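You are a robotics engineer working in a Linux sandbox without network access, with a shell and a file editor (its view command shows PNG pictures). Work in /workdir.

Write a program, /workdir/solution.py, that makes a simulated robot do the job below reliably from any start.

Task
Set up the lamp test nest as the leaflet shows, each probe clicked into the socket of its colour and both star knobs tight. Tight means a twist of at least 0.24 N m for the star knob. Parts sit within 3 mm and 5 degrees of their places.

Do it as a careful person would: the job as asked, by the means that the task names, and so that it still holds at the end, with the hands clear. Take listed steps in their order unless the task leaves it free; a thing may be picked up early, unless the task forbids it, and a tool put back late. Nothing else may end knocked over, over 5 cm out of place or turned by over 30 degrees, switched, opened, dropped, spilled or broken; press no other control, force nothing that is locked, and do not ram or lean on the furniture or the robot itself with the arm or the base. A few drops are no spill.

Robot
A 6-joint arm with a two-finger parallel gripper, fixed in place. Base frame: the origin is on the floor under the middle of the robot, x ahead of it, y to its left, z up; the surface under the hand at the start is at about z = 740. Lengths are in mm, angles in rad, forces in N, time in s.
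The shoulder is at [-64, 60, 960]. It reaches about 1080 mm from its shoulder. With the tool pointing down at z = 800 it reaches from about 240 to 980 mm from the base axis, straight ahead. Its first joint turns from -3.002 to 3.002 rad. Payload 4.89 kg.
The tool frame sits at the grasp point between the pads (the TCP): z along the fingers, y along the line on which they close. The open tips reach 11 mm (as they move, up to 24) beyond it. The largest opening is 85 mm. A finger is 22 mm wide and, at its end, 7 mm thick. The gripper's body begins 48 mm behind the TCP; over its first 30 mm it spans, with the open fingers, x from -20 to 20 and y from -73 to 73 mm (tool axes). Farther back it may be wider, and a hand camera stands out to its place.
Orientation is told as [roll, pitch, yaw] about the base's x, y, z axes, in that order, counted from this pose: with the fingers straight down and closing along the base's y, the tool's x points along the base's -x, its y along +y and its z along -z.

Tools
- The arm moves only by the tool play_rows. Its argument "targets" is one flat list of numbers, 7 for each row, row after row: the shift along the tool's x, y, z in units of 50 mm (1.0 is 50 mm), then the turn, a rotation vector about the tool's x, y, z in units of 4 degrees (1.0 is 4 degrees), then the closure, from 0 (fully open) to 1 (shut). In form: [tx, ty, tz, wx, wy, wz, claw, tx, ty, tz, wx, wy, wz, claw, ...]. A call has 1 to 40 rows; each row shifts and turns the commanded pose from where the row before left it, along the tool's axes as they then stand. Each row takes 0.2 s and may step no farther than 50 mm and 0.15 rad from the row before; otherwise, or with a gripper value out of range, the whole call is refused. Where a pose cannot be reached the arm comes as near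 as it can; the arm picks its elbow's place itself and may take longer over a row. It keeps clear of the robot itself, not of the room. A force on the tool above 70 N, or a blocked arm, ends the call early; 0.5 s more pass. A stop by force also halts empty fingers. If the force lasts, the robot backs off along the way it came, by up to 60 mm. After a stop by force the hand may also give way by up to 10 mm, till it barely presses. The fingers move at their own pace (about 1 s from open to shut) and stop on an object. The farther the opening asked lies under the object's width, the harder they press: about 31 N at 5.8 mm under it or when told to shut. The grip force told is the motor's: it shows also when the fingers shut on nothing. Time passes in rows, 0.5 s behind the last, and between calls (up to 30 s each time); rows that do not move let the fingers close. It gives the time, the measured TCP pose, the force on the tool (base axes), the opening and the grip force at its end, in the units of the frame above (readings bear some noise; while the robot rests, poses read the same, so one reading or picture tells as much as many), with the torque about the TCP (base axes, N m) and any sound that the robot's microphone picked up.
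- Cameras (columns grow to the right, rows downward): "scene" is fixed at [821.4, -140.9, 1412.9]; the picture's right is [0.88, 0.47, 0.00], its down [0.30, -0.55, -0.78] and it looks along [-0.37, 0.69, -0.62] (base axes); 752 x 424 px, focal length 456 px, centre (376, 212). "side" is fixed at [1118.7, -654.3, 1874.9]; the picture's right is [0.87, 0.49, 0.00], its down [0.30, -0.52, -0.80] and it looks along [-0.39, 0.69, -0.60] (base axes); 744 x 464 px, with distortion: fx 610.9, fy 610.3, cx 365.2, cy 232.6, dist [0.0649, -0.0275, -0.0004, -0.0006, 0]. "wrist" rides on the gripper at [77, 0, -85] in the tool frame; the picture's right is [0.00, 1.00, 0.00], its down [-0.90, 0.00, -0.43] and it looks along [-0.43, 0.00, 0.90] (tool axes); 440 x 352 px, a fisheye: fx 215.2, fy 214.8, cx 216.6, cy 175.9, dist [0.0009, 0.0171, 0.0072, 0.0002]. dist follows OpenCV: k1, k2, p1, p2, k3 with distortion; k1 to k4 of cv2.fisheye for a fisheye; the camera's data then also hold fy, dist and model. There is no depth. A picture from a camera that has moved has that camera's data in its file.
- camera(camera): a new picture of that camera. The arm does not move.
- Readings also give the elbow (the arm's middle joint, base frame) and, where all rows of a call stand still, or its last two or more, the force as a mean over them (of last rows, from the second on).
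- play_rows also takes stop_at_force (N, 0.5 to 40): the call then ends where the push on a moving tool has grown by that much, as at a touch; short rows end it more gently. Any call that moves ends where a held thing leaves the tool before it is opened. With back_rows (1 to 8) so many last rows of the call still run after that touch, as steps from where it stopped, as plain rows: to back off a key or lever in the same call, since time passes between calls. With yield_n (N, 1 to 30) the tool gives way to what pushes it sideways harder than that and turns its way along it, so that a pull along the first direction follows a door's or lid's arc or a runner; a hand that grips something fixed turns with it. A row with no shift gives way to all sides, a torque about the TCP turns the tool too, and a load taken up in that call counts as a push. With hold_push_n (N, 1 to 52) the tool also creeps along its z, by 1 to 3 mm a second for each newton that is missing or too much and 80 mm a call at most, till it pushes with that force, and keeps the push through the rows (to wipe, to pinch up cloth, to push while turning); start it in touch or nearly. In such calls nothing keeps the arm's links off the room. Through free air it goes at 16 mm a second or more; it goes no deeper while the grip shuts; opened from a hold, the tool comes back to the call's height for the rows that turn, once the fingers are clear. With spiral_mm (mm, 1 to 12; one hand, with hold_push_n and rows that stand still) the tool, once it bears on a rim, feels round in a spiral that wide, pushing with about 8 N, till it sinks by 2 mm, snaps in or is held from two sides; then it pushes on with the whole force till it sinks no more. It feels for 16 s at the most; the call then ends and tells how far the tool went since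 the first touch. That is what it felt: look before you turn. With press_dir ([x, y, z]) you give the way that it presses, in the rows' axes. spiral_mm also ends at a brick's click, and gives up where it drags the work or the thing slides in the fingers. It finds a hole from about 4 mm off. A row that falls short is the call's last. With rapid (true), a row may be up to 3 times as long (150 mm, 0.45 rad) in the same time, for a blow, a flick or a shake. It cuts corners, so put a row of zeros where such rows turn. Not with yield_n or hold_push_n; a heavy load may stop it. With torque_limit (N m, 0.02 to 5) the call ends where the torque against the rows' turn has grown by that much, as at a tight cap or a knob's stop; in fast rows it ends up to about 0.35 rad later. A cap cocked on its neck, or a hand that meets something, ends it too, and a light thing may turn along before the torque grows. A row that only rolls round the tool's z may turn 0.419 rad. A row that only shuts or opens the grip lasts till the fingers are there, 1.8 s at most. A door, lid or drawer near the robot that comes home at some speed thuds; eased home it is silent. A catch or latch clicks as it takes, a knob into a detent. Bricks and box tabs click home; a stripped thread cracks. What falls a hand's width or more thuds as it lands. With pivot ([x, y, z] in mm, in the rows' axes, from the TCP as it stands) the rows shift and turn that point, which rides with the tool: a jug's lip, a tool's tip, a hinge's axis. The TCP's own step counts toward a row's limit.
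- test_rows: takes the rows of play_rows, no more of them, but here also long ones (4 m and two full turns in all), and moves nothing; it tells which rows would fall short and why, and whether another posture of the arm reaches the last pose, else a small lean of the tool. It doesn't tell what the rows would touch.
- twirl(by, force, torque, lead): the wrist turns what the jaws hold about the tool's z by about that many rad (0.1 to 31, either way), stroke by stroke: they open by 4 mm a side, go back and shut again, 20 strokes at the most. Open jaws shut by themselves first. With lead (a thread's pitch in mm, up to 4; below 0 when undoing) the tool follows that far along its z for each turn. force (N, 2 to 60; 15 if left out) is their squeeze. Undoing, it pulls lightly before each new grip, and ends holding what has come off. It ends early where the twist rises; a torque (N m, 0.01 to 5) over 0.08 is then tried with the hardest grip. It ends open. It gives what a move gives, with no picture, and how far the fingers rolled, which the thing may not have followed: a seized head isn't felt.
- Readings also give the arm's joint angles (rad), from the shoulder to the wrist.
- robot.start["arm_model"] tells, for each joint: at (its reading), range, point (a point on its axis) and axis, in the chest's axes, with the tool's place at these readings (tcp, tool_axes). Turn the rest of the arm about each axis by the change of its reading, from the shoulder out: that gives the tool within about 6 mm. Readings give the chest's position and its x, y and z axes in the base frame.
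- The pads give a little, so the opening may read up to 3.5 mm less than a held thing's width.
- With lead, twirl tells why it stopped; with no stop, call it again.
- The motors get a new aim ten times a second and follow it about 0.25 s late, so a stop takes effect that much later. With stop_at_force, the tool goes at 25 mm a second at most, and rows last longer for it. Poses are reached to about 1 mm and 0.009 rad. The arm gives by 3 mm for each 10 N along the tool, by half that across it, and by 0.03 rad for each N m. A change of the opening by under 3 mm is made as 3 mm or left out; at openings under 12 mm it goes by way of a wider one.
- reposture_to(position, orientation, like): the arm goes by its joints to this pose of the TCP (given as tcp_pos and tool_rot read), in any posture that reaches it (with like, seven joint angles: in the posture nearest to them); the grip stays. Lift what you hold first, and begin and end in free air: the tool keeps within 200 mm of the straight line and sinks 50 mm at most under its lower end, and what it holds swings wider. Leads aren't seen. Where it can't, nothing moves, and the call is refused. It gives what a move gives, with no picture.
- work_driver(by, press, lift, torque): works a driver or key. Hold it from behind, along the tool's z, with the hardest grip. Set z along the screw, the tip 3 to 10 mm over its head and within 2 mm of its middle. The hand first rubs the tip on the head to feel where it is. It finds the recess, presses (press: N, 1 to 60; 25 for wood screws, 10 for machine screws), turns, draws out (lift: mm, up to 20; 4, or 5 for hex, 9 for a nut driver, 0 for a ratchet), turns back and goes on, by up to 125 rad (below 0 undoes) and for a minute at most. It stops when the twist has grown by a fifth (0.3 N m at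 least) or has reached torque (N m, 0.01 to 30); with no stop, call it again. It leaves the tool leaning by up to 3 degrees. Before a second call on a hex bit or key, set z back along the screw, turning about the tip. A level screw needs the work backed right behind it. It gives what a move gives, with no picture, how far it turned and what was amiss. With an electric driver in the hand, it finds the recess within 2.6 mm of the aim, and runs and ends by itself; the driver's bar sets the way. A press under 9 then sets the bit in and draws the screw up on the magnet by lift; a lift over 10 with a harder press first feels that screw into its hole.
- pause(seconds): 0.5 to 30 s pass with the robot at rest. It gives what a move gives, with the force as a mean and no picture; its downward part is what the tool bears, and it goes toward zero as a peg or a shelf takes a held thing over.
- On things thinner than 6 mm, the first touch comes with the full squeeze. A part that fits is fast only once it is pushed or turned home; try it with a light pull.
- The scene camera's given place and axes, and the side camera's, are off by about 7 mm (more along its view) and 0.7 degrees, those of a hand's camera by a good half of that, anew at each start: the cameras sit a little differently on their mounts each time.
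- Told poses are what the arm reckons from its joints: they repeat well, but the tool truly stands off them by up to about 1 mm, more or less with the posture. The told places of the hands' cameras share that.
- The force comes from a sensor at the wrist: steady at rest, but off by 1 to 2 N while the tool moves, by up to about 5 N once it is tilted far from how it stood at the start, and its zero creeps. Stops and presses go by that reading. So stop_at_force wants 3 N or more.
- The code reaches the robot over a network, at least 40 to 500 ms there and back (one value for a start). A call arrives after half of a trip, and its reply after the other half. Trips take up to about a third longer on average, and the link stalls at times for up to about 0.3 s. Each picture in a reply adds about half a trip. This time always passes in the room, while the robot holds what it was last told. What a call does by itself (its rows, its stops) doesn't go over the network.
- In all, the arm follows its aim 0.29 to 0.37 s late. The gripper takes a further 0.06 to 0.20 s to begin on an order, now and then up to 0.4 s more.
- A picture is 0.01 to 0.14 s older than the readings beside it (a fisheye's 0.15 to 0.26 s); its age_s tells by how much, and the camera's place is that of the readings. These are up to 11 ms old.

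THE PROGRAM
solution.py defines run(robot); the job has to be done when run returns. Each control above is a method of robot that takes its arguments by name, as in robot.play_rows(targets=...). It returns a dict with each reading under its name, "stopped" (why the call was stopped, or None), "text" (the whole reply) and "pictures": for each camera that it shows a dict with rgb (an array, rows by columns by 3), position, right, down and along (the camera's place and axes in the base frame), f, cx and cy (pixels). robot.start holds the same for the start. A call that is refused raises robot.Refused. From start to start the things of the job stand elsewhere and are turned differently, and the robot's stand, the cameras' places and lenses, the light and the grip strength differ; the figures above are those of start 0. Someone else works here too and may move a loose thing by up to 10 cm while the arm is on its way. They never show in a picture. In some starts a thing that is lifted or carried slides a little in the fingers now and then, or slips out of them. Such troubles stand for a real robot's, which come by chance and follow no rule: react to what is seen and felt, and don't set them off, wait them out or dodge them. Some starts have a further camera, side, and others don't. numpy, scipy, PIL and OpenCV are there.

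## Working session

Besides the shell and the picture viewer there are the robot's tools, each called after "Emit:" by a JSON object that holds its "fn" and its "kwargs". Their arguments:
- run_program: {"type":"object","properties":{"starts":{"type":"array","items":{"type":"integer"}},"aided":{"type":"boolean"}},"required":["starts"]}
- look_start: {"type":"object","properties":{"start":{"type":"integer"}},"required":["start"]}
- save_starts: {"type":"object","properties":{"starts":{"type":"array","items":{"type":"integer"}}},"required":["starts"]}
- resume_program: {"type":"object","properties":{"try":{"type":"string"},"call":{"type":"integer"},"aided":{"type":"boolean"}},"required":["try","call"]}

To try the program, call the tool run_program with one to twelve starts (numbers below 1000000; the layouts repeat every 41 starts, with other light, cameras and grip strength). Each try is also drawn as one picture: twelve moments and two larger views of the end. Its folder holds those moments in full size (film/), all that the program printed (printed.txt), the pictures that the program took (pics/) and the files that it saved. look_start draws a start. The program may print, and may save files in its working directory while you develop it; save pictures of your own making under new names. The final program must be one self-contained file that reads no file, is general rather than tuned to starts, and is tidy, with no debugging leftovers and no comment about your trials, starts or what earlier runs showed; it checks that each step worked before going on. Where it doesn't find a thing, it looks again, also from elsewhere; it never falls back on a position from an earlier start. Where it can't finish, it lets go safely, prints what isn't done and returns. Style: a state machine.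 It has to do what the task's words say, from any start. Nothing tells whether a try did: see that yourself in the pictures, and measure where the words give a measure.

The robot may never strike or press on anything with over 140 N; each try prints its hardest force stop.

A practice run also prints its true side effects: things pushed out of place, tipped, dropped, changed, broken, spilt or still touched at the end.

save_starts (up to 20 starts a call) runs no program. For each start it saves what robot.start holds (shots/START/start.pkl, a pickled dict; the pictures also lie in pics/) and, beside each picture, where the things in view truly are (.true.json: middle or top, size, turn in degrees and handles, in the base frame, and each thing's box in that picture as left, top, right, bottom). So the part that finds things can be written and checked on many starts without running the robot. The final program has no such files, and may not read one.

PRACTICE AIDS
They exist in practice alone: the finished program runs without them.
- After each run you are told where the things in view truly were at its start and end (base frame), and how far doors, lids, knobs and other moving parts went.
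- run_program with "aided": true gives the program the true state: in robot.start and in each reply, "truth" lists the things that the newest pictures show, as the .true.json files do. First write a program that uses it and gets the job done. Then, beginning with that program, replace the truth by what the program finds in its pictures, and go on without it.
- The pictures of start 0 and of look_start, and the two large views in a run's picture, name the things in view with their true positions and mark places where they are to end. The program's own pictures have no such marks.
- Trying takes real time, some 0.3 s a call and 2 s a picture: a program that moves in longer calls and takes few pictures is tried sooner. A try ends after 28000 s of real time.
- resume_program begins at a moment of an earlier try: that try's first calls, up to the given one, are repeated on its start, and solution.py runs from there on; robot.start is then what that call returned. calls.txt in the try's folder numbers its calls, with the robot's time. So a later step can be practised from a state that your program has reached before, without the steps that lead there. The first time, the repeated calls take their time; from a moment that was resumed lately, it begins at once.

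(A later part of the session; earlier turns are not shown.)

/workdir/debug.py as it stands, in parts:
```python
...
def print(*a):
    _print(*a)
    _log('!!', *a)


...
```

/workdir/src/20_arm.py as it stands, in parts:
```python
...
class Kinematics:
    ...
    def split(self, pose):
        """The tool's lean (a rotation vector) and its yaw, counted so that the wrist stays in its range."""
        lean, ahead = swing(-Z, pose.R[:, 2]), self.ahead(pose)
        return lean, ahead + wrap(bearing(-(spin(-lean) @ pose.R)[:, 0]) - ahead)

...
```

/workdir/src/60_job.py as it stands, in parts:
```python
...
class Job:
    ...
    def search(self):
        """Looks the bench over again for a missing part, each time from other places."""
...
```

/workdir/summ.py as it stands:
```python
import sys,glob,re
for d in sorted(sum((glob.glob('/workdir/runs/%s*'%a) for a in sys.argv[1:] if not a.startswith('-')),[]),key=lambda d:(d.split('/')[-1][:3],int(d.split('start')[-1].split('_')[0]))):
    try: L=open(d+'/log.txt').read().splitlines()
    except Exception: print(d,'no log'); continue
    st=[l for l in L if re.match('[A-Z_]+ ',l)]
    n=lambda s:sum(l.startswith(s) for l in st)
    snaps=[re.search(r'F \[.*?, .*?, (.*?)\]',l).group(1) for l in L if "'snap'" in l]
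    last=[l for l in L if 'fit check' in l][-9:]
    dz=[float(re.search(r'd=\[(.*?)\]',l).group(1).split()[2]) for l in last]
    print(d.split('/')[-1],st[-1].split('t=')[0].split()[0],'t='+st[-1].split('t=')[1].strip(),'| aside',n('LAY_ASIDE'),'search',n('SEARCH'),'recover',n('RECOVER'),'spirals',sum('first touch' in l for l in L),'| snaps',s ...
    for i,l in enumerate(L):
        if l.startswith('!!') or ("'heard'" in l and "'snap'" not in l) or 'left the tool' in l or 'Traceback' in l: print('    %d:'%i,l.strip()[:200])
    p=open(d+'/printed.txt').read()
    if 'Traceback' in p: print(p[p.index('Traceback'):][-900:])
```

Emit:
{"fn": "run_program", "kwargs": {"starts": [1029,1031,1034,1036,1037,1038,1039,1040,1041,1042,1043,24], "aided": true}}

```text
start 1029: the program ran to its end; ended at 990 s after 301 calls; force stops 0; side effects: none; picture: runs/019_start1029/film.png
truly, at the start (base frame, mm): rest post middle [230.0, 723.0, 759.0], turned -148.0 degrees; nest jaw middle [421.0, 225.0, 765.0], turned 64.0 degrees; rest post middle [194.0, 634.0, 759.0], turned 63.0 degrees; nest jaw middle [552.0, 169.0, 765.0], turned -72.0 degrees; blue test probe middle [596.0, 518.0, 747.0], turned -95.0 degrees; yellow test probe middle [245.0, 781.0, 747.0], turned 28.0 degrees; green test probe middle [276.0, 471.0, 747.0], turned -94.0 degrees; star knob middle [834.0, 274.0, 751.0], turned -62.0 degrees; star knob middle [624.0, 458.0, 751.0], turned 125.0 degrees
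truly, at the end (base frame, mm): rest post middle [515.0, 370.0, 776.0], turned -118.0 degrees; nest jaw middle [410.0, 510.0, 781.0], turned -45.0 degrees; rest post middle [441.0, 444.0, 776.0], turned 90.0 degrees; nest jaw middle [580.0, 339.0, 781.0], turned 135.0 degrees; blue test probe middle [491.0, 468.0, 778.0], turned -162.0 degrees; yellow test probe middle [515.0, 444.0, 779.0], turned -139.0 degrees; green test probe middle [539.0, 420.0, 778.0], turned -150.0 degrees; star knob middle [594.0, 325.0, 779.0], turned -66.0 degrees; star knob middle [396.0, 523.0, 779.0], turned 167.0 degrees; probe rack middle [336.0, 612.0, 752.0], turned -45.0 degrees; leaflet middle [674.0, 696.0, 873.0], turned -43.0 degrees; post rack middle [272.0, 675.0, 752.0], turned -45.0 degrees
The nest is set up.

start 1031: the program ran to its end; ended at 1240 s after 383 calls; force stops 0; side effects: none; picture: runs/019_start1031/film.png
truly, at the start (base frame, mm): rest post middle [272.0, 919.0, 759.0], turned 122.0 degrees; nest jaw middle [718.0, 587.0, 765.0], turned -112.0 degrees; rest post middle [408.0, 559.0, 759.0], turned -78.0 degrees; nest jaw middle [598.0, 244.0, 765.0], turned -97.0 degrees; blue test probe middle [258.0, 707.0, 747.0], turned -11.0 degrees; yellow test probe middle [444.0, 793.0, 747.0], turned 95.0 degrees; green test probe middle [348.0, 679.0, 747.0], turned -162.0 degrees; star knob middle [884.0, 385.0, 751.0], turned -43.0 degrees; star knob middle [736.0, 416.0, 751.0], turned 157.0 degrees
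truly, at the end (base frame, mm): rest post middle [550.0, 547.0, 776.0], turned -70.0 degrees; nest jaw middle [445.0, 687.0, 781.0], turned -45.0 degrees; rest post middle [476.0, 621.0, 776.0], turned -32.0 degrees; nest jaw middle [615.0, 516.0, 781.0], turned 135.0 degrees; blue test probe middle [526.0, 645.0, 778.0], turned -143.0 degrees; yellow test probe middle [550.0, 621.0, 778.0], turned -167.0 degrees; green test probe middle [574.0, 597.0, 778.0], turned -134.0 degrees; star knob middle [629.0, 502.0, 779.0], turned 68.0 degrees; star knob middle [431.0, 700.0, 779.0], turned -164.0 degrees; probe rack middle [400.0, 840.0, 752.0], turned -54.0 degrees; leaflet middle [686.0, 884.0, 873.0], turned -39.0 degrees; post rack middle [307.0, 852.0, 752.0], turned -45.0 degrees
Setback in bring: the arm was stopped on its way: stopped in row 21: the held thing left the tool; the commanded pose is now the measured one
Setback in pick: the star knob is no longer where it was
The star knob is not where it was.
Setback in lay_aside: the arm was stopped on its way: stopped in row 9: the held thing left the tool; the commanded pose is now the measured one
The nest is set up.

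start 1034: the program ran to its end; ended at 1266 s after 433 calls; force stops 1, the hardest at 70 N; side effects: none; picture: runs/019_start1034/film.png
truly, at the start (base frame, mm): rest post middle [298.0, 915.0, 759.0], turned 60.0 degrees; nest jaw middle [671.0, 264.0, 765.0], turned 41.0 degrees; rest post middle [556.0, 678.0, 759.0], turned 18.0 degrees; nest jaw middle [639.0, 423.0, 765.0], turned -122.0 degrees; blue test probe middle [480.0, 689.0, 747.0], turned 164.0 degrees; yellow test probe middle [459.0, 454.0, 747.0], turned -164.0 degrees; green test probe middle [250.0, 901.0, 747.0], turned -94.0 degrees; star knob middle [816.0, 253.0, 751.0], turned -25.0 degrees; star knob middle [823.0, 481.0, 751.0], turned -5.0 degrees
truly, at the end (base frame, mm): rest post middle [441.0, 585.0, 776.0], turned -35.0 degrees; nest jaw middle [580.0, 481.0, 781.0], turned 135.0 degrees; rest post middle [515.0, 512.0, 776.0], turned -30.0 degrees; nest jaw middle [411.0, 651.0, 781.0], turned -45.0 degrees; blue test probe middle [491.0, 610.0, 778.0], turned -124.0 degrees; yellow test probe middle [515.0, 585.0, 778.0], turned -129.0 degrees; green test probe middle [539.0, 561.0, 778.0], turned -124.0 degrees; star knob middle [594.0, 467.0, 779.0], turned -3.0 degrees; star knob middle [396.0, 665.0, 779.0], turned 104.0 degrees; probe rack middle [336.0, 753.0, 752.0], turned -45.0 degrees; leaflet middle [614.0, 869.0, 873.0], turned -51.0 degrees; post rack middle [272.0, 817.0, 752.0], turned -45.0 degrees
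Setback in bring: the arm was stopped on its way: stopped in row 6: the held thing left the tool; the commanded pose is now the measured one
Setback in lay_aside: the arm was stopped on its way: stopped in row 4: the held thing left the tool; the commanded pose is now the measured one
Setback in bring: the arm was stopped on its way: stopped in row 29: the held thing left the tool; the commanded pose is now the measured one
Setback in bring: the arm was stopped on its way: stopped in row 9: the held thing left the tool; the commanded pose is now the measured one
The nest is set up.

start 1036: the program ran to its end; ended at 964 s after 283 calls; force stops 0; side effects: none; picture: runs/019_start1036/film.png
truly, at the start (base frame, mm): rest post middle [485.0, 376.0, 759.0], turned -154.0 degrees; nest jaw middle [937.0, 69.0, 765.0], turned 143.0 degrees; rest post middle [376.0, 625.0, 759.0], turned -52.0 degrees; nest jaw middle [555.0, 287.0, 765.0], turned 43.0 degrees; blue test probe middle [514.0, 337.0, 747.0], turned -144.0 degrees; yellow test probe middle [508.0, 623.0, 747.0], turned 100.0 degrees; green test probe middle [483.0, 565.0, 747.0], turned 36.0 degrees; star knob middle [874.0, 193.0, 751.0], turned -126.0 degrees; star knob middle [771.0, 75.0, 751.0], turned -122.0 degrees; probe rack middle [428.0, 588.0, 752.0], turned -44.0 degrees; post rack middle [348.0, 661.0, 752.0], turned -5.0 degrees
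truly, at the end (base frame, mm): rest post middle [547.0, 409.0, 776.0], turned -124.0 degrees; nest jaw middle [686.0, 304.0, 781.0], turned 135.0 degrees; rest post middle [621.0, 335.0, 776.0], turned -37.0 degrees; nest jaw middle [516.0, 474.0, 781.0], turned -45.0 degrees; blue test probe middle [597.0, 433.0, 778.0], turned -139.0 degrees; yellow test probe middle [621.0, 409.0, 778.0], turned -157.0 degrees; green test probe middle [645.0, 385.0, 778.0], turned 0.0 degrees; star knob middle [502.0, 488.0, 779.0], turned -104.0 degrees; star knob middle [700.0, 290.0, 779.0], turned -112.0 degrees; probe rack middle [428.0, 588.0, 752.0], turned -44.0 degrees; leaflet middle [733.0, 662.0, 873.0], turned -41.0 degrees; post rack middle [348.0, 661.0, 752.0], turned -5.0 degrees
The nest is set up.

start 1037: the program ran to its end; ended at 922 s after 316 calls; force stops 0; side effects: none; picture: runs/019_start1037/film.png
truly, at the start (base frame, mm): rest post middle [588.0, 679.0, 759.0], turned 74.0 degrees; nest jaw middle [819.0, 363.0, 765.0], turned 110.0 degrees; rest post middle [441.0, 557.0, 759.0], turned -134.0 degrees; nest jaw middle [885.0, 434.0, 765.0], turned 164.0 degrees; blue test probe middle [441.0, 690.0, 747.0], turned -51.0 degrees; yellow test probe middle [705.0, 577.0, 747.0], turned 79.0 degrees; green test probe middle [404.0, 658.0, 747.0], turned -159.0 degrees; star knob middle [845.0, 226.0, 751.0], turned 2.0 degrees; star knob middle [837.0, 145.0, 751.0], turned -146.0 degrees
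truly, at the end (base frame, mm): rest post middle [656.0, 441.0, 776.0], turned 105.0 degrees; nest jaw middle [551.0, 580.0, 781.0], turned -45.0 degrees; rest post middle [583.0, 515.0, 776.0], turned -104.0 degrees; nest jaw middle [722.0, 410.0, 781.0], turned 135.0 degrees; blue test probe middle [632.0, 539.0, 778.0], turned -137.0 degrees; yellow test probe middle [656.0, 515.0, 778.0], turned -137.0 degrees; green test probe middle [680.0, 491.0, 778.0], turned 66.0 degrees; star knob middle [537.0, 594.0, 779.0], turned 40.0 degrees; star knob middle [735.0, 396.0, 779.0], turned -152.0 degrees; probe rack middle [493.0, 681.0, 752.0], turned -49.0 degrees; leaflet middle [828.0, 723.0, 873.0], turned -46.0 degrees; post rack middle [414.0, 746.0, 752.0], turned -45.0 degrees
The yellow probe has not found its seat.
Setback in lay_aside: the arm was stopped on its way: stopped in row 20: the held thing left the tool; the commanded pose is now the measured one
Setback in bring: the arm was stopped on its way: stopped in row 7: the held thing left the tool; the commanded pose is now the measured one
The nest is set up.

start 1038: the program ran to its end; ended at 874 s after 291 calls; force stops 0; side effects: none; picture: runs/019_start1038/film.png
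truly, at the start (base frame, mm): rest post middle [286.0, 699.0, 759.0], turned 142.0 degrees; nest jaw middle [474.0, 298.0, 765.0], turned 41.0 degrees; rest post middle [409.0, 722.0, 759.0], turned -64.0 degrees; nest jaw middle [797.0, 114.0, 765.0], turned 28.0 degrees; blue test probe middle [537.0, 639.0, 747.0], turned 94.0 degrees; yellow test probe middle [278.0, 502.0, 747.0], turned -49.0 degrees; green test probe middle [624.0, 481.0, 747.0], turned 170.0 degrees; star knob middle [725.0, 190.0, 751.0], turned 24.0 degrees; star knob middle [726.0, 298.0, 751.0], turned -16.0 degrees
truly, at the end (base frame, mm): rest post middle [586.0, 371.0, 776.0], turned 172.0 degrees; nest jaw middle [481.0, 509.0, 781.0], turned -45.0 degrees; rest post middle [512.0, 444.0, 776.0], turned -34.0 degrees; nest jaw middle [651.0, 339.0, 781.0], turned 135.0 degrees; blue test probe middle [561.0, 468.0, 778.0], turned -145.0 degrees; yellow test probe middle [585.0, 444.0, 778.0], turned 28.0 degrees; green test probe middle [609.0, 420.0, 778.0], turned 15.0 degrees; star knob middle [467.0, 523.0, 779.0], turned 58.0 degrees; star knob middle [665.0, 325.0, 779.0], turned -10.0 degrees; probe rack middle [347.0, 541.0, 752.0], turned -83.0 degrees; leaflet middle [770.0, 672.0, 873.0], turned -48.0 degrees; post rack middle [343.0, 675.0, 752.0], turned -45.0 degrees
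Setback in lay_aside: the arm was stopped on its way: stopped in row 29: the held thing left the tool; the commanded pose is now the measured one
The star knob is not where it was.
The nest is set up.

start 1039: the program ran to its end; ended at 952 s after 302 calls; force stops 0; side effects: none; picture: runs/019_start1039/film.png
truly, at the start (base frame, mm): rest post middle [546.0, 704.0, 759.0], turned -98.0 degrees; nest jaw middle [739.0, 453.0, 765.0], turned -156.0 degrees; rest post middle [612.0, 673.0, 759.0], turned -142.0 degrees; nest jaw middle [622.0, 279.0, 765.0], turned -117.0 degrees; blue test probe middle [463.0, 466.0, 747.0], turned 19.0 degrees; yellow test probe middle [503.0, 395.0, 747.0], turned -4.0 degrees; green test probe middle [423.0, 803.0, 747.0], turned 2.0 degrees; star knob middle [592.0, 350.0, 751.0], turned 122.0 degrees; star knob middle [881.0, 285.0, 751.0], turned -74.0 degrees
truly, at the end (base frame, mm): rest post middle [550.0, 477.0, 776.0], turned 162.0 degrees; nest jaw middle [445.0, 615.0, 781.0], turned -45.0 degrees; rest post middle [477.0, 550.0, 776.0], turned -97.0 degrees; nest jaw middle [614.0, 446.0, 781.0], turned 135.0 degrees; blue test probe middle [526.0, 574.0, 778.0], turned -144.0 degrees; yellow test probe middle [550.0, 550.0, 778.0], turned -135.0 degrees; green test probe middle [574.0, 526.0, 778.0], turned -147.0 degrees; star knob middle [431.0, 629.0, 779.0], turned 128.0 degrees; star knob middle [629.0, 432.0, 779.0], turned -52.0 degrees; probe rack middle [371.0, 718.0, 752.0], turned -45.0 degrees; leaflet middle [715.0, 778.0, 873.0], turned -49.0 degrees; post rack middle [307.0, 781.0, 752.0], turned -45.0 degrees
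Setback in pick: the rest post is no longer where it was
The rest post is not where it was.
The nest is set up.

start 1040: the program ran to its end; ended at 1019 s after 367 calls; force stops 0; side effects: none; picture: runs/019_start1040/film.png
truly, at the start (base frame, mm): rest post middle [240.0, 851.0, 759.0], turned 98.0 degrees; nest jaw middle [441.0, 333.0, 765.0], turned 4.0 degrees; rest post middle [339.0, 783.0, 759.0], turned -45.0 degrees; nest jaw middle [513.0, 253.0, 765.0], turned -116.0 degrees; blue test probe middle [384.0, 774.0, 747.0], turned -28.0 degrees; yellow test probe middle [212.0, 780.0, 747.0], turned 138.0 degrees; green test probe middle [560.0, 582.0, 747.0], turned 178.0 degrees; star knob middle [714.0, 274.0, 751.0], turned 12.0 degrees; star knob middle [776.0, 236.0, 751.0], turned 72.0 degrees; post rack middle [272.0, 746.0, 752.0], turned -45.0 degrees; probe rack middle [336.0, 682.0, 752.0], turned -45.0 degrees
truly, at the end (base frame, mm): rest post middle [515.0, 441.0, 776.0], turned -45.0 degrees; nest jaw middle [410.0, 580.0, 781.0], turned -45.0 degrees; rest post middle [441.0, 515.0, 776.0], turned 0.0 degrees; nest jaw middle [580.0, 410.0, 781.0], turned 135.0 degrees; blue test probe middle [491.0, 539.0, 778.0], turned -148.0 degrees; yellow test probe middle [515.0, 515.0, 778.0], turned 21.0 degrees; green test probe middle [539.0, 491.0, 778.0], turned -120.0 degrees; star knob middle [594.0, 396.0, 779.0], turned 37.0 degrees; star knob middle [396.0, 594.0, 779.0], turned 112.0 degrees; probe rack middle [336.0, 682.0, 752.0], turned -45.0 degrees; leaflet middle [645.0, 785.0, 873.0], turned -42.0 degrees; post rack middle [272.0, 746.0, 752.0], turned -45.0 degrees
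Setback in bring: the arm was stopped on its way: stopped in row 21: the held thing left the tool; the commanded pose is now the measured one
The yellow probe has not found its seat.
Setback in pick: the rest post is no longer where it was
The rest post is not where it was.
The nest is set up.

start 1041: the program ran to its end; ended at 1006 s after 314 calls; force stops 0; side effects: none; picture: runs/019_start1041/film.png
truly, at the start (base frame, mm): rest post middle [416.0, 822.0, 759.0], turned 0.0 degrees; nest jaw middle [832.0, 481.0, 765.0], turned 26.0 degrees; rest post middle [605.0, 631.0, 759.0], turned 5.0 degrees; nest jaw middle [668.0, 225.0, 765.0], turned -113.0 degrees; blue test probe middle [364.0, 665.0, 747.0], turned -25.0 degrees; yellow test probe middle [382.0, 619.0, 747.0], turned 62.0 degrees; green test probe middle [345.0, 799.0, 747.0], turned 170.0 degrees; star knob middle [878.0, 396.0, 751.0], turned 5.0 degrees; star knob middle [820.0, 284.0, 751.0], turned -155.0 degrees
truly, at the end (base frame, mm): rest post middle [656.0, 441.0, 776.0], turned 30.0 degrees; nest jaw middle [551.0, 580.0, 781.0], turned -45.0 degrees; rest post middle [583.0, 515.0, 776.0], turned -9.0 degrees; nest jaw middle [721.0, 410.0, 781.0], turned 135.0 degrees; blue test probe middle [632.0, 539.0, 778.0], turned -151.0 degrees; yellow test probe middle [656.0, 515.0, 778.0], turned -113.0 degrees; green test probe middle [680.0, 491.0, 778.0], turned -124.0 degrees; star knob middle [537.0, 594.0, 779.0], turned 75.0 degrees; star knob middle [735.0, 396.0, 779.0], turned -148.0 degrees; probe rack middle [477.0, 682.0, 752.0], turned -45.0 degrees; leaflet middle [889.0, 670.0, 873.0], turned -50.0 degrees; post rack middle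 [414.0, 746.0, 752.0], turned -45.0 degrees
Setback in pick: the fingers closed to 0.0 mm, not on the yellow probe
The yellow probe is not where it was.
The nest is set up.

start 1042: the program ran to its end; ended at 1017 s after 292 calls; force stops 0; side effects: none; picture: runs/019_start1042/film.png
truly, at the start (base frame, mm): rest post middle [264.0, 561.0, 759.0], turned 13.0 degrees; nest jaw middle [689.0, 450.0, 765.0], turned 92.0 degrees; rest post middle [308.0, 657.0, 759.0], turned -120.0 degrees; nest jaw middle [559.0, 165.0, 765.0], turned 143.0 degrees; blue test probe middle [411.0, 705.0, 747.0], turned -116.0 degrees; yellow test probe middle [348.0, 806.0, 747.0], turned 170.0 degrees; green test probe middle [267.0, 621.0, 747.0], turned 9.0 degrees; star knob middle [407.0, 435.0, 751.0], turned -123.0 degrees; star knob middle [813.0, 280.0, 751.0], turned -70.0 degrees; post rack middle [237.0, 781.0, 752.0], turned -45.0 degrees; probe rack middle [301.0, 718.0, 752.0], turned -45.0 degrees
truly, at the end (base frame, mm): rest post middle [406.0, 550.0, 776.0], turned 58.0 degrees; nest jaw middle [374.0, 615.0, 781.0], turned -45.0 degrees; rest post middle [480.0, 477.0, 776.0], turned -136.0 degrees; nest jaw middle [544.0, 445.0, 781.0], turned 135.0 degrees; blue test probe middle [456.0, 574.0, 779.0], turned -124.0 degrees; yellow test probe middle [479.0, 550.0, 778.0], turned -121.0 degrees; green test probe middle [503.0, 526.0, 778.0], turned -134.0 degrees; star knob middle [361.0, 629.0, 779.0], turned -62.0 degrees; star knob middle [559.0, 431.0, 779.0], turned -68.0 degrees; probe rack middle [301.0, 718.0, 752.0], turned -45.0 degrees; leaflet middle [671.0, 721.0, 873.0], turned -46.0 degrees; post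 rack middle [237.0, 781.0, 752.0], turned -45.0 degrees
The nest is set up.

start 1043: the program ran to its end; ended at 960 s after 335 calls; force stops 0; side effects: none; picture: runs/019_start1043/film.png
truly, at the start (base frame, mm): rest post middle [561.0, 746.0, 759.0], turned -17.0 degrees; nest jaw middle [613.0, 688.0, 765.0], turned 123.0 degrees; rest post middle [245.0, 913.0, 759.0], turned -114.0 degrees; nest jaw middle [698.0, 268.0, 765.0], turned 7.0 degrees; blue test probe middle [507.0, 489.0, 747.0], turned 25.0 degrees; yellow test probe middle [369.0, 627.0, 747.0], turned 57.0 degrees; green test probe middle [474.0, 512.0, 747.0], turned -172.0 degrees; star knob middle [751.0, 589.0, 751.0], turned 179.0 degrees; star knob middle [668.0, 440.0, 751.0], turned -98.0 degrees; probe rack middle [371.0, 788.0, 752.0], turned -45.0 degrees; post rack middle [308.0, 852.0, 752.0], turned -45.0 degrees
truly, at the end (base frame, mm): rest post middle [477.0, 621.0, 776.0], turned -47.0 degrees; nest jaw middle [446.0, 686.0, 781.0], turned -45.0 degrees; rest post middle [550.0, 547.0, 776.0], turned -27.0 degrees; nest jaw middle [616.0, 516.0, 781.0], turned 135.0 degrees; blue test probe middle [526.0, 645.0, 778.0], turned -122.0 degrees; yellow test probe middle [550.0, 621.0, 778.0], turned -12.0 degrees; green test probe middle [574.0, 597.0, 778.0], turned -140.0 degrees; star knob middle [431.0, 700.0, 779.0], turned -115.0 degrees; star knob middle [629.0, 502.0, 779.0], turned -76.0 degrees; probe rack middle [371.0, 788.0, 752.0], turned -45.0 degrees; leaflet middle [743.0, 826.0, 873.0], turned -50.0 degrees; post rack middle [308.0, 852.0, 752.0], turned -45.0 degrees
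The yellow probe has not found its seat.
Setback in bring: the arm was stopped on its way: stopped in row 5: the held thing left the tool; the commanded pose is now the measured one
Setback in bring: the arm was stopped on its way: stopped in row 5: the held thing left the tool; the commanded pose is now the measured one
Setback in pick: the star knob is no longer where it was
The star knob is not where it was.
The nest is set up.

start 24: the program ran to its end; ended at 1003 s after 302 calls; force stops 0; side effects: none; picture: runs/019_start24/film.png
truly, at the start (base frame, mm): rest post middle [495.0, 620.0, 759.0], turned -9.0 degrees; nest jaw middle [753.0, 35.0, 765.0], turned 87.0 degrees; rest post middle [593.0, 453.0, 750.0], turned -29.0 degrees; nest jaw middle [812.0, 215.0, 765.0], turned -28.0 degrees; blue test probe middle [416.0, 691.0, 747.0], turned 75.0 degrees; yellow test probe middle [327.0, 654.0, 747.0], turned -50.0 degrees; green test probe middle [456.0, 506.0, 747.0], turned 164.0 degrees; star knob middle [712.0, 233.0, 751.0], turned 107.0 degrees; star knob middle [643.0, 92.0, 751.0], turned 47.0 degrees
truly, at the end (base frame, mm): rest post middle [585.0, 300.0, 776.0], turned 6.0 degrees; nest jaw middle [651.0, 269.0, 781.0], turned 135.0 degrees; rest post middle [512.0, 374.0, 776.0], turned -49.0 degrees; nest jaw middle [481.0, 438.0, 781.0], turned -45.0 degrees; blue test probe middle [561.0, 398.0, 778.0], turned -150.0 degrees; yellow test probe middle [585.0, 374.0, 779.0], turned -165.0 degrees; green test probe middle [609.0, 350.0, 778.0], turned -121.0 degrees; star knob middle [467.0, 453.0, 779.0], turned -6.0 degrees; star knob middle [665.0, 255.0, 779.0], turned 55.0 degrees; probe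 rack middle [406.0, 541.0, 752.0], turned -45.0 degrees; leaflet middle [771.0, 572.0, 873.0], turned -45.0 degrees; post rack middle [343.0, 605.0, 752.0], turned -45.0 degrees
The rest post is not where it was.
The nest is set up.
```

```bash
cd /workdir; python3 summ.py 019; ls runs/019_start1034 | grep -v pkl
```

```text
019_start24 FINISH t=998 cpu=43 wall=761 | aside 2 search 0 recover 0 spirals 3 | snaps ['12.2', '26.0', '19.7'] | dz [-2.4, -1.1, -1.9, -2.3, -2.0, -1.9, -2.0, -0.4, -0.3]
    214: !! The rest post is not where it was.
    345: !! The nest is set up.
019_start1029 FINISH t=985 cpu=37 wall=757 | aside 2 search 0 recover 0 spirals 4 | snaps ['15.6', '17.3', '25.7'] | dz [-0.4, -0.0, -1.9, -1.4, -0.5, -1.4, -1.4, 0.3, 0.5]
    175: r 354.1 [538.6, 419.8, 835.1] F [0.6, -0.7, -0.3] M [0.09, 0.08, -0.02] o 8.0 0.1 stopped in row 4: the held thing left the tool; the commanded pose is  {}
    340: !! The nest is set up.
019_start1031 FINISH t=1235 cpu=54 wall=890 | aside 5 search 0 recover 3 spirals 4 | snaps ['16.3', '30.1', '14.5'] | dz [0.5, 0.6, -1.3, -0.6, -0.7, -0.8, -1.0, 0.5, 0.5]
    227: r 437.0 [429.1, 706.9, 870.9] F [-0.5, -0.3, -0.1] M [0.03, -0.04, 0.0] o 0.0 31.9 stopped in row 21: the held thing left the tool; the commanded pose is {'heard': 'thud'}
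    228: !! Setback in bring: the arm was stopped on its way: stopped in row 21: the held thing left the tool; the commanded pose is now the measured one
    329: !! Setback in pick: the star knob is no longer where it was
    335: !! The star knob is not where it was.
    368: r 907.1 [689.4, 423.8, 869.9] F [-1.1, -0.4, 1.0] M [0.07, -0.14, 0.0] o 0.0 31.2 stopped in row 9: the held thing left the tool; the commanded pose is  {'heard': 'thud'}
    369: !! Setback in lay_aside: the arm was stopped on its way: stopped in row 9: the held thing left the tool; the commanded pose is now the measured one
    421: !! The nest is set up.
019_start1034 FINISH t=1261 cpu=65 wall=894 | aside 6 search 1 recover 4 spirals 3 | snaps ['22.8', '1.5', '18.8'] | dz [-1.1, 0.1, -1.4, -1.3, -0.9, -1.2, -1.1, 0.4, 0.3]
    199: r 384.5 [520.4, 650.9, 870.6] F [0.5, 0.4, 0.2] M [-0.07, 0.11, -0.03] o 0.0 27.3 stopped in row 6: the held thing left the tool; the commanded pose is  {}
    200: !! Setback in bring: the arm was stopped on its way: stopped in row 6: the held thing left the tool; the commanded pose is now the measured one
    213: r 415.2 [535.2, 684.7, 870.3] F [0.1, 0.4, -1.1] M [-0.05, 0.03, -0.01] o 0.0 30.2 stopped in row 4: the held thing left the tool; the commanded pose is  {}
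    214: !! Setback in lay_aside: the arm was stopped on its way: stopped in row 4: the held thing left the tool; the commanded pose is now the measured one
    257: r 525.5 [443.1, 588.5, 823.5] F [-0.6, 0.0, -0.4] M [0.01, -0.07, 0.0] o 0.0 29.9 stopped in row 29: the held thing left the tool; the commanded pose is {}
    258: !! Setback in bring: the arm was stopped on its way: stopped in row 29: the held thing left the tool; the commanded pose is now the measured one
    345: r 751.5 [644.7, 366.2, 870.4] F [0.3, 0.8, 0.3] M [-0.11, 0.04, -0.04] o 0.0 9.1 stopped in row 9: the held thing left the tool; the commanded pose is  {}
    346: !! Setback in bring: the arm was stopped on its way: stopped in row 9: the held thing left the tool; the commanded pose is now the measured one
    439: !! The nest is set up.
019_start1036 FINISH t=959 cpu=44 wall=732 | aside 1 search 0 recover 0 spirals 1 | snaps ['30.1', '16.3', '19.1'] | dz [-0.1, 0.1, -0.9, -0.6, -0.2, -0.8, -0.9, 0.6, 1.0]
    325: !! The nest is set up.
019_start1037 FINISH t=918 cpu=47 wall=733 | aside 1 search 0 recover 2 spirals 3 | snaps ['27.7', '18.9', '20.0'] | dz [-0.4, 0.0, -2.3, -1.0, -0.9, -1.2, -1.3, 0.4, 0.3]
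    85: !! The yellow probe has not found its seat.
    126: r 175.2 [541.0, 282.8, 794.0] F [0.2, 0.5, 0.3] M [-0.07, 0.04, 0.0] o 0.0 26.9 stopped in row 20: the held thing left the tool; the commanded pose is {}
    127: !! Setback in lay_aside: the arm was stopped on its way: stopped in row 20: the held thing left the tool; the commanded pose is now the measured one
    282: r 465.5 [757.4, 437.0, 870.1] F [-0.9, 0.5, -0.6] M [-0.09, -0.1, 0.01] o 17.3 1.6 stopped in row 7: the held thing left the tool; the commanded pose is  {}
    283: !! Setback in bring: the arm was stopped on its way: stopped in row 7: the held thing left the tool; the commanded pose is now the measured one
    375: !! The nest is set up.
019_start1038 FINISH t=869 cpu=40 wall=693 | aside 1 search 0 recover 1 spirals 2 | snaps ['30.0', '27.0', '19.4'] | dz [-0.5, 0.4, -1.6, -0.9, -0.6, -1.0, -0.9, 0.5, 0.8]
    74: r 94.3 [589.5, 137.4, 832.4] F [0.5, 0.4, -0.4] M [-0.06, 0.07, -0.01] o 0.0 33.4 stopped in row 29: the held thing left the tool; the commanded pose is {}
    75: !! Setback in lay_aside: the arm was stopped on its way: stopped in row 29: the held thing left the tool; the commanded pose is now the measured one
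    117: r 168.6 [584.6, 442.9, 834.6] F [0.0, -0.2, -0.7] M [0.02, 0.02, -0.03] o 2.0 0.1 stopped in row 4: the held thing left the tool; the commanded pose is  {}
    149: r 235.1 [560.8, 466.4, 835.6] F [0.1, -0.6, -1.4] M [0.08, 0.01, -0.02] o 8.1 0.6 stopped in row 4: the held thing left the tool; the commanded pose is  {}
    176: r 294.5 [609.2, 418.2, 834.9] F [0.4, -0.5, -1.1] M [0.06, 0.05, 0.0] o 7.6 0.0 stopped in row 4: the held thing left the tool; the commanded pose is  {}
    285: !! The star knob is not where it was.
    339: !! The nest is set up.
019_start1039 FINISH t=948 cpu=46 wall=753 | aside 0 search 1 recover 1 spirals 3 | snaps ['29.3', '20.0', '20.3'] | dz [-0.8, -0.4, -1.8, -0.8, -0.5, -0.9, -0.8, 0.5, 1.2]
    107: r 138.9 [548.0, 549.5, 836.4] F [0.9, -0.2, -0.6] M [0.05, 0.14, -0.01] o 7.7 0.0 stopped in row 4: the held thing left the tool; the commanded pose is  {}
    185: !! Setback in pick: the rest post is no longer where it was
    192: !! The rest post is not where it was.
    356: !! The nest is set up.
019_start1040 FINISH t=1016 cpu=51 wall=796 | aside 4 search 0 recover 2 spirals 4 | snaps ['22.1', '17.3', '16.7'] | dz [-1.4, -0.5, -2.3, -1.8, -1.6, -1.7, -1.9, -0.2, -0.5]
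    87: r 101.0 [441.1, 560.8, 870.7] F [0.2, -1.3, -0.1] M [0.12, 0.09, 0.09] o 0.0 32.9 stopped in row 21: the held thing left the tool; the commanded pose is {}
    88: !! Setback in bring: the arm was stopped on its way: stopped in row 21: the held thing left the tool; the commanded pose is now the measured one
    128: !! The yellow probe has not found its seat.
    261: !! Setback in pick: the rest post is no longer where it was
    268: !! The rest post is not where it was.
    413: !! The nest is set up.
019_start1041 FINISH t=1001 cpu=48 wall=738 | aside 2 search 0 recover 1 spirals 3 | snaps ['19.1', '30.0', '11.5'] | dz [-1.4, -0.9, -1.7, -1.5, -0.8, -0.8, -0.8, 0.6, 0.2]
    94: !! Setback in pick: the fingers closed to 0.0 mm, not on the yellow probe
    103: !! The yellow probe is not where it was.
    365: !! The nest is set up.
019_start1042 FINISH t=1012 cpu=42 wall=756 | aside 2 search 0 recover 0 spirals 4 | snaps ['19.6', '11.0', '24.9'] | dz [-0.5, -0.3, -1.2, -0.9, -0.7, -1.2, -1.2, 0.3, 0.9]
    329: !! The nest is set up.
019_start1043 FINISH t=956 cpu=47 wall=721 | aside 1 search 0 recover 3 spirals 2 | snaps ['17.6', '15.2', '24.6'] | dz [-0.1, -0.1, -0.8, -0.4, -0.4, -0.4, -0.4, 0.8, 1.4]
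    80: !! The yellow probe has not found its seat.
    191: r 308.5 [262.3, 886.5, 871.4] F [-0.2, 0.2, -0.5] M [-0.01, -0.02, -0.02] o 0.0 26.2 stopped in row 5: the held thing left the tool; the commanded pose is  {}
    192: !! Setback in bring: the arm was stopped on its way: stopped in row 5: the held thing left the tool; the commanded pose is now the measured one
    207: r 352.8 [260.5, 887.8, 871.8] F [0.1, -0.2, -0.2] M [0.05, 0.01, 0.0] o 0.0 26.2 stopped in row 5: the held thing left the tool; the commanded pose is  {}
    208: !! Setback in bring: the arm was stopped on its way: stopped in row 5: the held thing left the tool; the commanded pose is now the measured one
    294: !! Setback in pick: the star knob is no longer where it was
    300: !! The star knob is not where it was.
    360: !! The nest is set up.
calls.txt
film
film.png
log.txt
pics
printed.txt
solution.py
```

```bash
cd /workdir; sed -n 60,180p runs/019_start1038/log.txt | cut -c1-230 | grep -v "rated\|truth pick"
```

```text
   found blue probe 0.6359847611348419
   found yellow probe 0.8256978426507952
   found green probe 0.7738398320539446
CHOOSE  t=52 cpu=22 wall=137 
INSPECT yellow probe t=52 cpu=22 wall=137 
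PLAN yellow probe t=75 cpu=22 wall=146 
PICK yellow probe t=75 cpu=24 wall=147 at [278.8 502.2 747.2] tilt 90 | grasp c2.7 lean 0 o19 w5 | put c0.0 lean 0 o19 lay_aside
   fit pick yellow probe #15 d=[ 0.6 -0.2 -0. ] rot=[-0.  -0.  -0.4] agree 0.82 vis 0.76
LAY_ASIDE yellow probe t=88 cpu=24 wall=153 
     r 94.3 [589.5, 137.4, 832.4] F [0.5, 0.4, -0.4] M [-0.06, 0.07, -0.01] o 0.0 33.4 stopped in row 29: the held thing left the tool; the commanded pose is {}
!! Setback in lay_aside: the arm was stopped on its way: stopped in row 29: the held thing left the tool; the commanded pose is now the measured one
RECOVER yellow probe t=94 cpu=24 wall=158 
   found yellow probe 0.84129843738523
CHOOSE yellow probe t=103 cpu=25 wall=166 
INSPECT yellow probe t=103 cpu=25 wall=166 
PLAN yellow probe t=110 cpu=25 wall=170 
PICK yellow probe t=110 cpu=26 wall=171 at [626.2 134.5 747. ] tilt 90 | grasp c2.2 lean 45 o28 w14 | put c2.1 lean 45 o28 bring
   fit pick yellow probe #20 d=[-0.8 -0.1 -0. ] rot=[0.  0.  1.7] agree 0.78 vis 0.84
BRING yellow probe t=126 cpu=26 wall=179 
   fit hand yellow probe #21 d=[-0.   0.2  0.8] rot=[ 0.1 -0.4 -0. ] agree 0.71 vis 0.81
   truth hand yellow probe true-expected [-0.   1.5 -0. ] true-fit [-0.1  1.3 -0.8] tilt 1 fit 0.4 exp 0.3 yaw 28.0 fit 30.1
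     r 137.2 [569.4, 433.4, 806.1] F [-0.2, -1.7, 2.0] M [0.09, 0.15, 0.14] o 14.0 44.6 stopped in row 8: the force on the tool changed by as much as was aske {}
   fit hand yellow probe #22 d=[-0.   0.1 -0.1] rot=[ 0.1  0.1 -0. ] agree 0.73 vis 0.73
   truth hand yellow probe true-expected [-0.   0.7 -0.1] true-fit [-0.1  0.6  0. ] tilt 1 fit 0.4 exp 0.3 yaw 28.0 fit 29.5
   short 13.0
     r 140.5 [568.8, 433.5, 799.6] F [1.5, -2.3, 1.8] M [0.14, 0.19, 0.19] o 14.0 45.1 stopped in row 5: it sank and bears again, or is held from two sides;  {'the tool went since the first touch': [-0.5, -0.3, -6.1]}
   fit hand yellow probe #23 d=[ 0.1 -0.2  0.1] rot=[-0.1 -0.2 -0. ] agree 0.69 vis 0.66
   truth hand yellow probe true-expected [-0.7  1.  -0.8] true-fit [-0.7  1.1 -0.9] tilt 1 fit 1.3 exp 1.2 yaw 27.0 fit 29.0
   short 6.9
DRIVE_HOME yellow probe t=140 cpu=27 wall=190 
     r 142.6 [568.5, 433.3, 799.2] F [0.2, -3.5, 11.9] M [0.25, 0.15, 0.27] o 14.0 45.0  {}
   short 6.7
   pressed 6.7
PUSH_IN yellow probe t=149 cpu=27 wall=195 
     r 156.9 [586.4, 443.3, 822.6] F [0.1, -0.1, 0.8] M [0.02, -0.02, 0.0] o 8.7 0.1 stopped in row 11: the force on the tool changed by as much as was ask {}
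   touch 5.0
     r 158.6 [587.2, 443.7, 821.9] F [-1.4, 0.0, 14.5] M [0.06, -0.07, 0.0] o 8.7 0.1  {}
     r 160.4 [587.0, 443.9, 821.2] F [0.1, -0.8, 17.7] M [0.06, -0.03, -0.01] o 8.7 0.0  {}
     r 162.2 [586.9, 443.6, 820.8] F [-1.7, -0.6, 23.4] M [0.02, 0.08, -0.02] o 3.9 13.7  {}
     r 163.9 [586.8, 443.8, 820.5] F [-0.7, -0.8, 27.0] M [0.03, 0.05, -0.01] o 3.9 13.2  {}
     r 165.7 [586.2, 443.3, 816.7] F [-1.2, -1.0, 30.0] M [-0.04, 0.1, 0.01] o 3.9 13.1  {'heard': 'snap'}
     r 167.1 [586.2, 443.2, 816.8] F [2.5, 2.4, 3.0] M [0.07, -0.07, 0.0] o 3.9 13.4  {}
   touch -0.8
     r 168.6 [584.6, 442.9, 834.6] F [0.0, -0.2, -0.7] M [0.02, 0.02, -0.03] o 2.0 0.1 stopped in row 4: the held thing left the tool; the commanded pose is  {}
NOTE_SEATED yellow probe t=170 cpu=27 wall=209 
CHOOSE yellow probe t=170 cpu=27 wall=209 
INSPECT blue probe t=170 cpu=27 wall=209 
PLAN blue probe t=175 cpu=27 wall=212 
PICK blue probe t=175 cpu=28 wall=213 at [538.5 638.9 746.9] tilt 90 | grasp c2.2 lean 45 o28 w14 | put c2.0 lean 45 o28 bring
   fit pick blue probe #26 d=[-0.1 -1.1 -0. ] rot=[ 0.  -0.   0.9] agree 0.79 vis 0.93
BRING blue probe t=191 cpu=28 wall=221 
   fit hand blue probe #27 d=[-0.2  0.4  0.6] rot=[-0.6  0.8 -0. ] agree 0.59 vis 0.91
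   truth hand blue probe true-expected [-0.2  0.5  0.4] true-fit [-0.2  0.  -0.2] tilt 0 fit 1.2 exp 0.3 yaw -149.0 fit 29.9
     r 201.8 [543.9, 457.0, 803.2] F [-0.2, -2.1, 0.5] M [0.15, 0.08, 0.15] o 14.0 44.4 stopped in row 9: the force on the tool changed by as much as was aske {}
   fit hand blue probe #28 d=[ 0.3 -0.5 -0.1] rot=[-0.5  0.6 -0. ] agree 0.61 vis 0.82
   truth hand blue probe true-expected [-0.3  0.6 -0. ] true-fit [-0.2  1.2  0.1] tilt 1 fit 0.7 exp 0.2 yaw -149.0 fit 29.9
   short 9.9
     r 209.4 [544.4, 457.8, 798.2] F [1.0, -2.8, 1.6] M [0.11, 0.2, 0.21] o 14.0 44.5 stopped in row 5: it sank and bears again, or is held from two sides;  {'the tool went since the first touch': [0.9, 1.0, -4.4]}
   fit hand blue probe #29 d=[-0.   0.1  0.4] rot=[-0.5  0.3 -0. ] agree 0.63 vis 0.79
   truth hand blue probe true-expected [-0.2  1.  -0.6] true-fit [-0.2  0.9 -1. ] tilt 2 fit 1.3 exp 1.5 yaw -146.0 fit 30.5
   short 6.0
DRIVE_HOME blue probe t=209 cpu=28 wall=238 
     r 211.5 [544.2, 457.6, 798.0] F [0.5, -2.3, 11.0] M [0.18, 0.06, 0.18] o 14.0 45.1  {}
   pressed 6.0
PUSH_IN blue probe t=218 cpu=28 wall=243 
     r 225.2 [562.6, 467.6, 822.2] F [-0.1, -1.4, 0.2] M [0.19, 0.0, 0.01] o 8.7 0.0 stopped in row 11: the force on the tool changed by as much as was ask {}
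   touch 4.6
     r 227.0 [562.5, 467.5, 821.8] F [-0.8, -0.3, 14.4] M [0.1, 0.01, 0.0] o 3.9 12.7  {}
     r 228.8 [562.7, 467.4, 821.1] F [-1.4, -0.4, 17.7] M [0.14, -0.06, 0.0] o 3.9 12.8  {}
     r 230.6 [562.5, 467.5, 820.5] F [-0.5, -0.9, 21.9] M [0.11, -0.05, 0.0] o 3.9 12.9  {}
     r 232.4 [562.0, 467.0, 816.7] F [-1.6, -2.8, 27.0] M [0.23, -0.08, 0.01] o 3.9 12.4  {'heard': 'snap'}
     r 233.7 [562.0, 466.9, 816.7] F [1.6, 1.0, 4.4] M [0.26, -0.14, 0.02] o 3.9 12.3  {}
   touch -0.9
     r 235.1 [560.8, 466.4, 835.6] F [0.1, -0.6, -1.4] M [0.08, 0.01, -0.02] o 8.1 0.6 stopped in row 4: the held thing left the tool; the commanded pose is  {}
NOTE_SEATED blue probe t=236 cpu=28 wall=257 
CHOOSE blue probe t=236 cpu=28 wall=257 
INSPECT green probe t=236 cpu=28 wall=257 
PLAN green probe t=241 cpu=29 wall=260 
PICK green probe t=241 cpu=29 wall=261 at [624.7 480.6 746.8] tilt 90 | grasp c3.0 lean 45 o19 w14 | put c1.3 lean 45 o28 bring
   fit pick green probe #32 d=[-1.9 -0.7 -0. ] rot=[ 0.  -0.  -0.2] agree 0.80 vis 0.77
BRING green probe t=256 cpu=29 wall=269 
   fit hand green probe #33 d=[-0.2  0.4 -2. ] rot=[-0.   0.6  0.1] agree 0.68 vis 0.65
   truth hand green probe true-expected [-0.6  0.7  1.9] true-fit [-0.5  0.3  3.9] tilt 0 fit 0.5 exp 0.3 yaw 14.0 fit 15.0
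     r 268.1 [629.2, 424.4, 805.1] F [0.2, -0.4, -5.6] M [-0.07, 0.45, -0.05] o 14.0 44.5 stopped in row 10: the force on the tool changed by as much as was ask {}
   fit hand green probe #34 d=[ 0.1 -0.2 -1.4] rot=[ 0.2 -1.5  0. ] agree 0.65 vis 0.63
   truth hand green probe true-expected [-0.8  0.5  3.9] true-fit [-0.8  0.7  5.3] tilt 1 fit 1.5 exp 0.3 yaw 14.0 fit 15.0
   short 4.8
DRIVE_HOME green probe t=268 cpu=30 wall=279 
   short -0.3
   pressed -0.3
PUSH_IN green probe t=277 cpu=30 wall=284 
     r 284.7 [610.7, 419.2, 821.9] F [1.0, 0.3, -0.2] M [0.0, 0.11, -0.01] o 8.7 0.3 stopped in row 11: the force on the tool changed by as much as was ask {}
   touch 4.4
     r 286.4 [610.8, 419.3, 821.6] F [0.3, -0.8, 13.8] M [0.12, -0.01, 0.0] o 3.9 14.1  {}
     r 288.2 [610.8, 419.6, 821.4] F [0.1, -1.0, 17.1] M [0.15, -0.04, 0.01] o 3.9 13.8  {}
     r 290.0 [610.9, 419.6, 820.9] F [-0.8, -1.3, 21.1] M [0.13, -0.03, 0.01] o 3.9 13.6  {}
     r 291.8 [610.6, 419.2, 816.9] F [0.2, -0.1, 19.4] M [0.05, 0.01, 0.01] o 3.9 14.0  {'heard': 'snap'}
   touch -0.6
     r 294.5 [609.2, 418.2, 834.9] F [0.4, -0.5, -1.1] M [0.06, 0.05, 0.0] o 7.6 0.0 stopped in row 4: the held thing left the tool; the commanded pose is  {}
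NOTE_SEATED green probe t=296 cpu=30 wall=298 
CHOOSE green probe t=296 cpu=30 wall=298 
CHECK green probe t=296 cpu=30 wall=298 
```

```bash
cd /workdir; for s in 1031 1034 1037 1040 1043; do echo == $s; grep -E "^PICK|^BRING|^LAY|!! Setback|truth hand" runs/019_start$s/log.txt | awk '/^PICK/{p=$0; next} /^BRING|^LAY/{b=$0;next} /!! Setback/{print p; print "     " b; print "     " substr($0,1,90)}' | cut -c1-200; done; echo; grep -h "^PICK" runs/019_*/log.txt | grep -E " w5 | w10 | w42 | w38 " | cut -c1-160
```

```text
== 1031
PICK rest post t=408 cpu=38 wall=394 at [271.8 918.5 759.7] tilt 0 | grasp c0.8 lean 12 o34 w20 | put c1.0 lean 12 o34 bring
     BRING rest post t=432 cpu=38 wall=406 
     !! Setback in bring: the arm was stopped on its way: stopped in row 21: the held thing lef
PICK star knob t=650 cpu=47 wall=551 at [735.9 417.2 752.2] tilt 0 | grasp c0.4 lean 0 o48 w34 | put c0.0 lean 0 o48 bring
     BRING nest jaw t=605 cpu=45 wall=522 
     !! Setback in pick: the star knob is no longer where it was
PICK star knob t=888 cpu=49 wall=716 at [883.4 384.9 752.1] tilt 0 | grasp c0.6 lean 12 o48 w34 | put c0.1 lean 12 o48 lay_aside
     LAY_ASIDE star knob t=904 cpu=49 wall=723 
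     !! Setback in lay_aside: the arm was stopped on its way: stopped in row 9: the held thing 
== 1034
PICK rest post t=371 cpu=36 wall=356 at [555.4 679.7 759.6] tilt 0 | grasp c0.6 lean 0 o34 w20 | put c0.2 lean 0 o34 bring
     BRING rest post t=383 cpu=36 wall=361 
     !! Setback in bring: the arm was stopped on its way: stopped in row 6: the held thing left
PICK rest post t=401 cpu=38 wall=375 at [558.4 697.9 750.7] tilt 90 | grasp c0.3 lean 0 o34 w20 | put c0.0 lean 0 o34 lay_aside
     LAY_ASIDE rest post t=414 cpu=38 wall=381 
     !! Setback in lay_aside: the arm was stopped on its way: stopped in row 4: the held thing 
PICK rest post t=506 cpu=45 wall=448 at [297.1 915.4 759.8] tilt 0 | grasp c0.8 lean 12 o34 w20 | put c1.0 lean 12 o34 bring
     BRING rest post t=519 cpu=45 wall=454 
     !! Setback in bring: the arm was stopped on its way: stopped in row 29: the held thing lef
PICK nest jaw t=736 cpu=59 wall=603 at [671.2 265.1 765.9] tilt 0 | grasp c1.0 lean 0 o58 w44 | put c0.2 lean 0 o58 bring
     BRING nest jaw t=749 cpu=59 wall=609 
     !! Setback in bring: the arm was stopped on its way: stopped in row 9: the held thing left
== 1037
PICK blue probe t=158 cpu=30 wall=217 at [441.8 690.3 747.2] tilt 90 | grasp c0.6 lean 0 o19 w14 | put c0.0 lean 0 o28 lay_aside
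     LAY_ASIDE blue probe t=170 cpu=30 wall=223 
     !! Setback in lay_aside: the arm was stopped on its way: stopped in row 20: the held thing
PICK nest jaw t=445 cpu=41 wall=431 at [885.4 433.2 765.3] tilt 0 | grasp c1.2 lean 12 o58 w44 | put c0.3 lean 12 o58 bring
     BRING nest jaw t=464 cpu=41 wall=440 
     !! Setback in bring: the arm was stopped on its way: stopped in row 7: the held thing left
== 1040
PICK yellow probe t=78 cpu=27 wall=165 at [211.4 781.6 747.6] tilt 90 | grasp c2.2 lean 45 o28 w14 | put c2.2 lean 45 o28 bring
     BRING yellow probe t=96 cpu=27 wall=173 
     !! Setback in bring: the arm was stopped on its way: stopped in row 21: the held thing lef
PICK rest post t=438 cpu=40 wall=418 at [241.  852.2 759.3] tilt 0 | grasp c0.5 lean 0 o34 w20 | put c0.2 lean 0 o34 bring
     BRING rest post t=416 cpu=40 wall=401 
     !! Setback in pick: the rest post is no longer where it was
== 1043
PICK rest post t=287 cpu=31 wall=289 at [245.1 912.8 760.3] tilt 0 | grasp c0.8 lean 12 o34 w20 | put c1.0 lean 12 o34 bring
     BRING rest post t=307 cpu=31 wall=299 
     !! Setback in bring: the arm was stopped on its way: stopped in row 5: the held thing left
PICK rest post t=331 cpu=34 wall=316 at [242.1 913.7 760.2] tilt 0 | grasp c0.8 lean 12 o34 w20 | put c1.0 lean 12 o34 bring
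     BRING rest post t=351 cpu=34 wall=326 
     !! Setback in bring: the arm was stopped on its way: stopped in row 5: the held thing left
PICK star knob t=501 cpu=42 wall=436 at [749.8 588.8 753. ] tilt 0 | grasp c0.6 lean 12 o48 w34 | put c0.1 lean 12 o48 lay_aside
     BRING nest jaw t=466 cpu=40 wall=408 
     !! Setback in pick: the star knob is no longer where it was

PICK yellow probe t=75 cpu=24 wall=147 at [278.8 502.2 747.2] tilt 90 | grasp c2.7 lean 0 o19 w5 | put c0.0 lean 0 o19 lay_aside
PICK green probe t=214 cpu=27 wall=241 at [456.4 506.8 747.1] tilt 90 | grasp c3.0 lean 0 o10 w5 | put c0.0 lean 0 o19 lay_aside
```

```bash
cd /workdir; cat h4.py; python3 h4.py 019_start1038:33:hand 019_start1038:34:hand 019_start1038:21:hand 019_start1038:23:hand; grep -h "truth hand" runs/019_*/log.txt | python3 -c "
import sys,re,numpy as np,collections
d=collections.defaultdict(list)
for l in sys.stdin:
    m=re.search(r'hand (.*?) true-expected \[(.*?)\] true-fit \[(.*?)\]',l); d[m.group(1).split()[-1]].append([float(x) for x in (m.group(2)+' '+m.group(3)).split()])
np.set_printoptions(precision=1,suppress=True,linewidth=200)
for k,v in d.items():
    v=np.array(v); v=v[np.abs(v).max(1)<15]; print(k,len(v),'mean',v.mean(0),'sd',v.std(0)); print('  worst z',np.sort(v[:,5])[[0,1,2,3,-4,-3,-2,-1]], 'worst x',np.sort(v[:,3])[[0,1,2,-3,-2,-1]])
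"
```

```text
from lib import *
import sys,re
# usage: run:n[:name]
ims=[]
for a in sys.argv[1:]:
    run,n,*name=a.split(':'); v,b,h=replay(run,int(n))
    if name:
        t=h if name[0]=='hand' else min([t for t in b.loose+b.seated if name[0] in t.kind.name],key=lambda t:np.linalg.norm(v.project(t.pose.p)[0]-[216,140]))
        c=v.project(t.pose.p)[0].astype(int); half=int(name[1]) if len(name)>1 else 70; bx=[c[0]-half,c[1]-half,c[0]+half,c[1]+half]; sc=210/half
        im=big(v,sc,bx); ims.append(im.copy())
        for o in b.loose+b.seated+([h] if h else []): draw(im,v,o,(0,255,255),sc,bx[:2],True)
    else:
        im=big(v,1.45)
        for o in b.loose+([h] if h else []): draw(im,v,o,(0,255,255),1.45,(0,0),True)
    ims.append(im)
sheet(ims,2 if len(ims)<=4 or not name else 4)
probe 112 mean [ 0.  -0.3 -0.3 -0.  -0.5 -0.3] sd [0.7 0.7 1.1 0.7 0.7 1.4]
  worst z [-2.4 -2.2 -2.1 -1.8  4.4  4.5  5.1  5.3] worst x [-1.9 -1.5 -1.3  1.3  1.6  1.7]
post 55 mean [ 0.2 -0.1  0.   0.1 -0.3 -0.1] sd [0.6 0.5 0.7 0.6 0.5 0.8]
  worst z [-1.7 -1.7 -1.5 -1.3  1.   1.1  1.6  1.9] worst x [-1.1 -0.9 -0.8  1.   1.2  1.7]
jaw 49 mean [-0.9 -0.2 -0.2 -1.2 -0.4  0.3] sd [0.8 0.4 1.3 0.7 0.4 0.9]
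  worst z [-2.6 -1.8 -1.3 -1.1  1.7  1.7  1.7  1.9] worst x [-3.1 -2.3 -2.3 -0.1  0.2  0.4]
knob 53 mean [-0.4 -0.2 -0.6 -0.5 -0.3 -0.6] sd [0.4 0.6 0.8 0.4 0.6 0.7]
  worst z [-2.1 -2.1 -1.7 -1.6  0.4  0.5  0.6  1.3] worst x [-1.2 -1.1 -1.1  0.2  0.3  0.5]Traceback (most recent call last):
  File "/workdir/h4.py", line 11, in <module>
    for o in b.loose+b.seated+([h] if h else []): draw(im,v,o,(0,255,255),sc,bx[:2],True)
             ~~~~~~~^~~~~~~~~
TypeError: can only concatenate list (not "dict") to list
```

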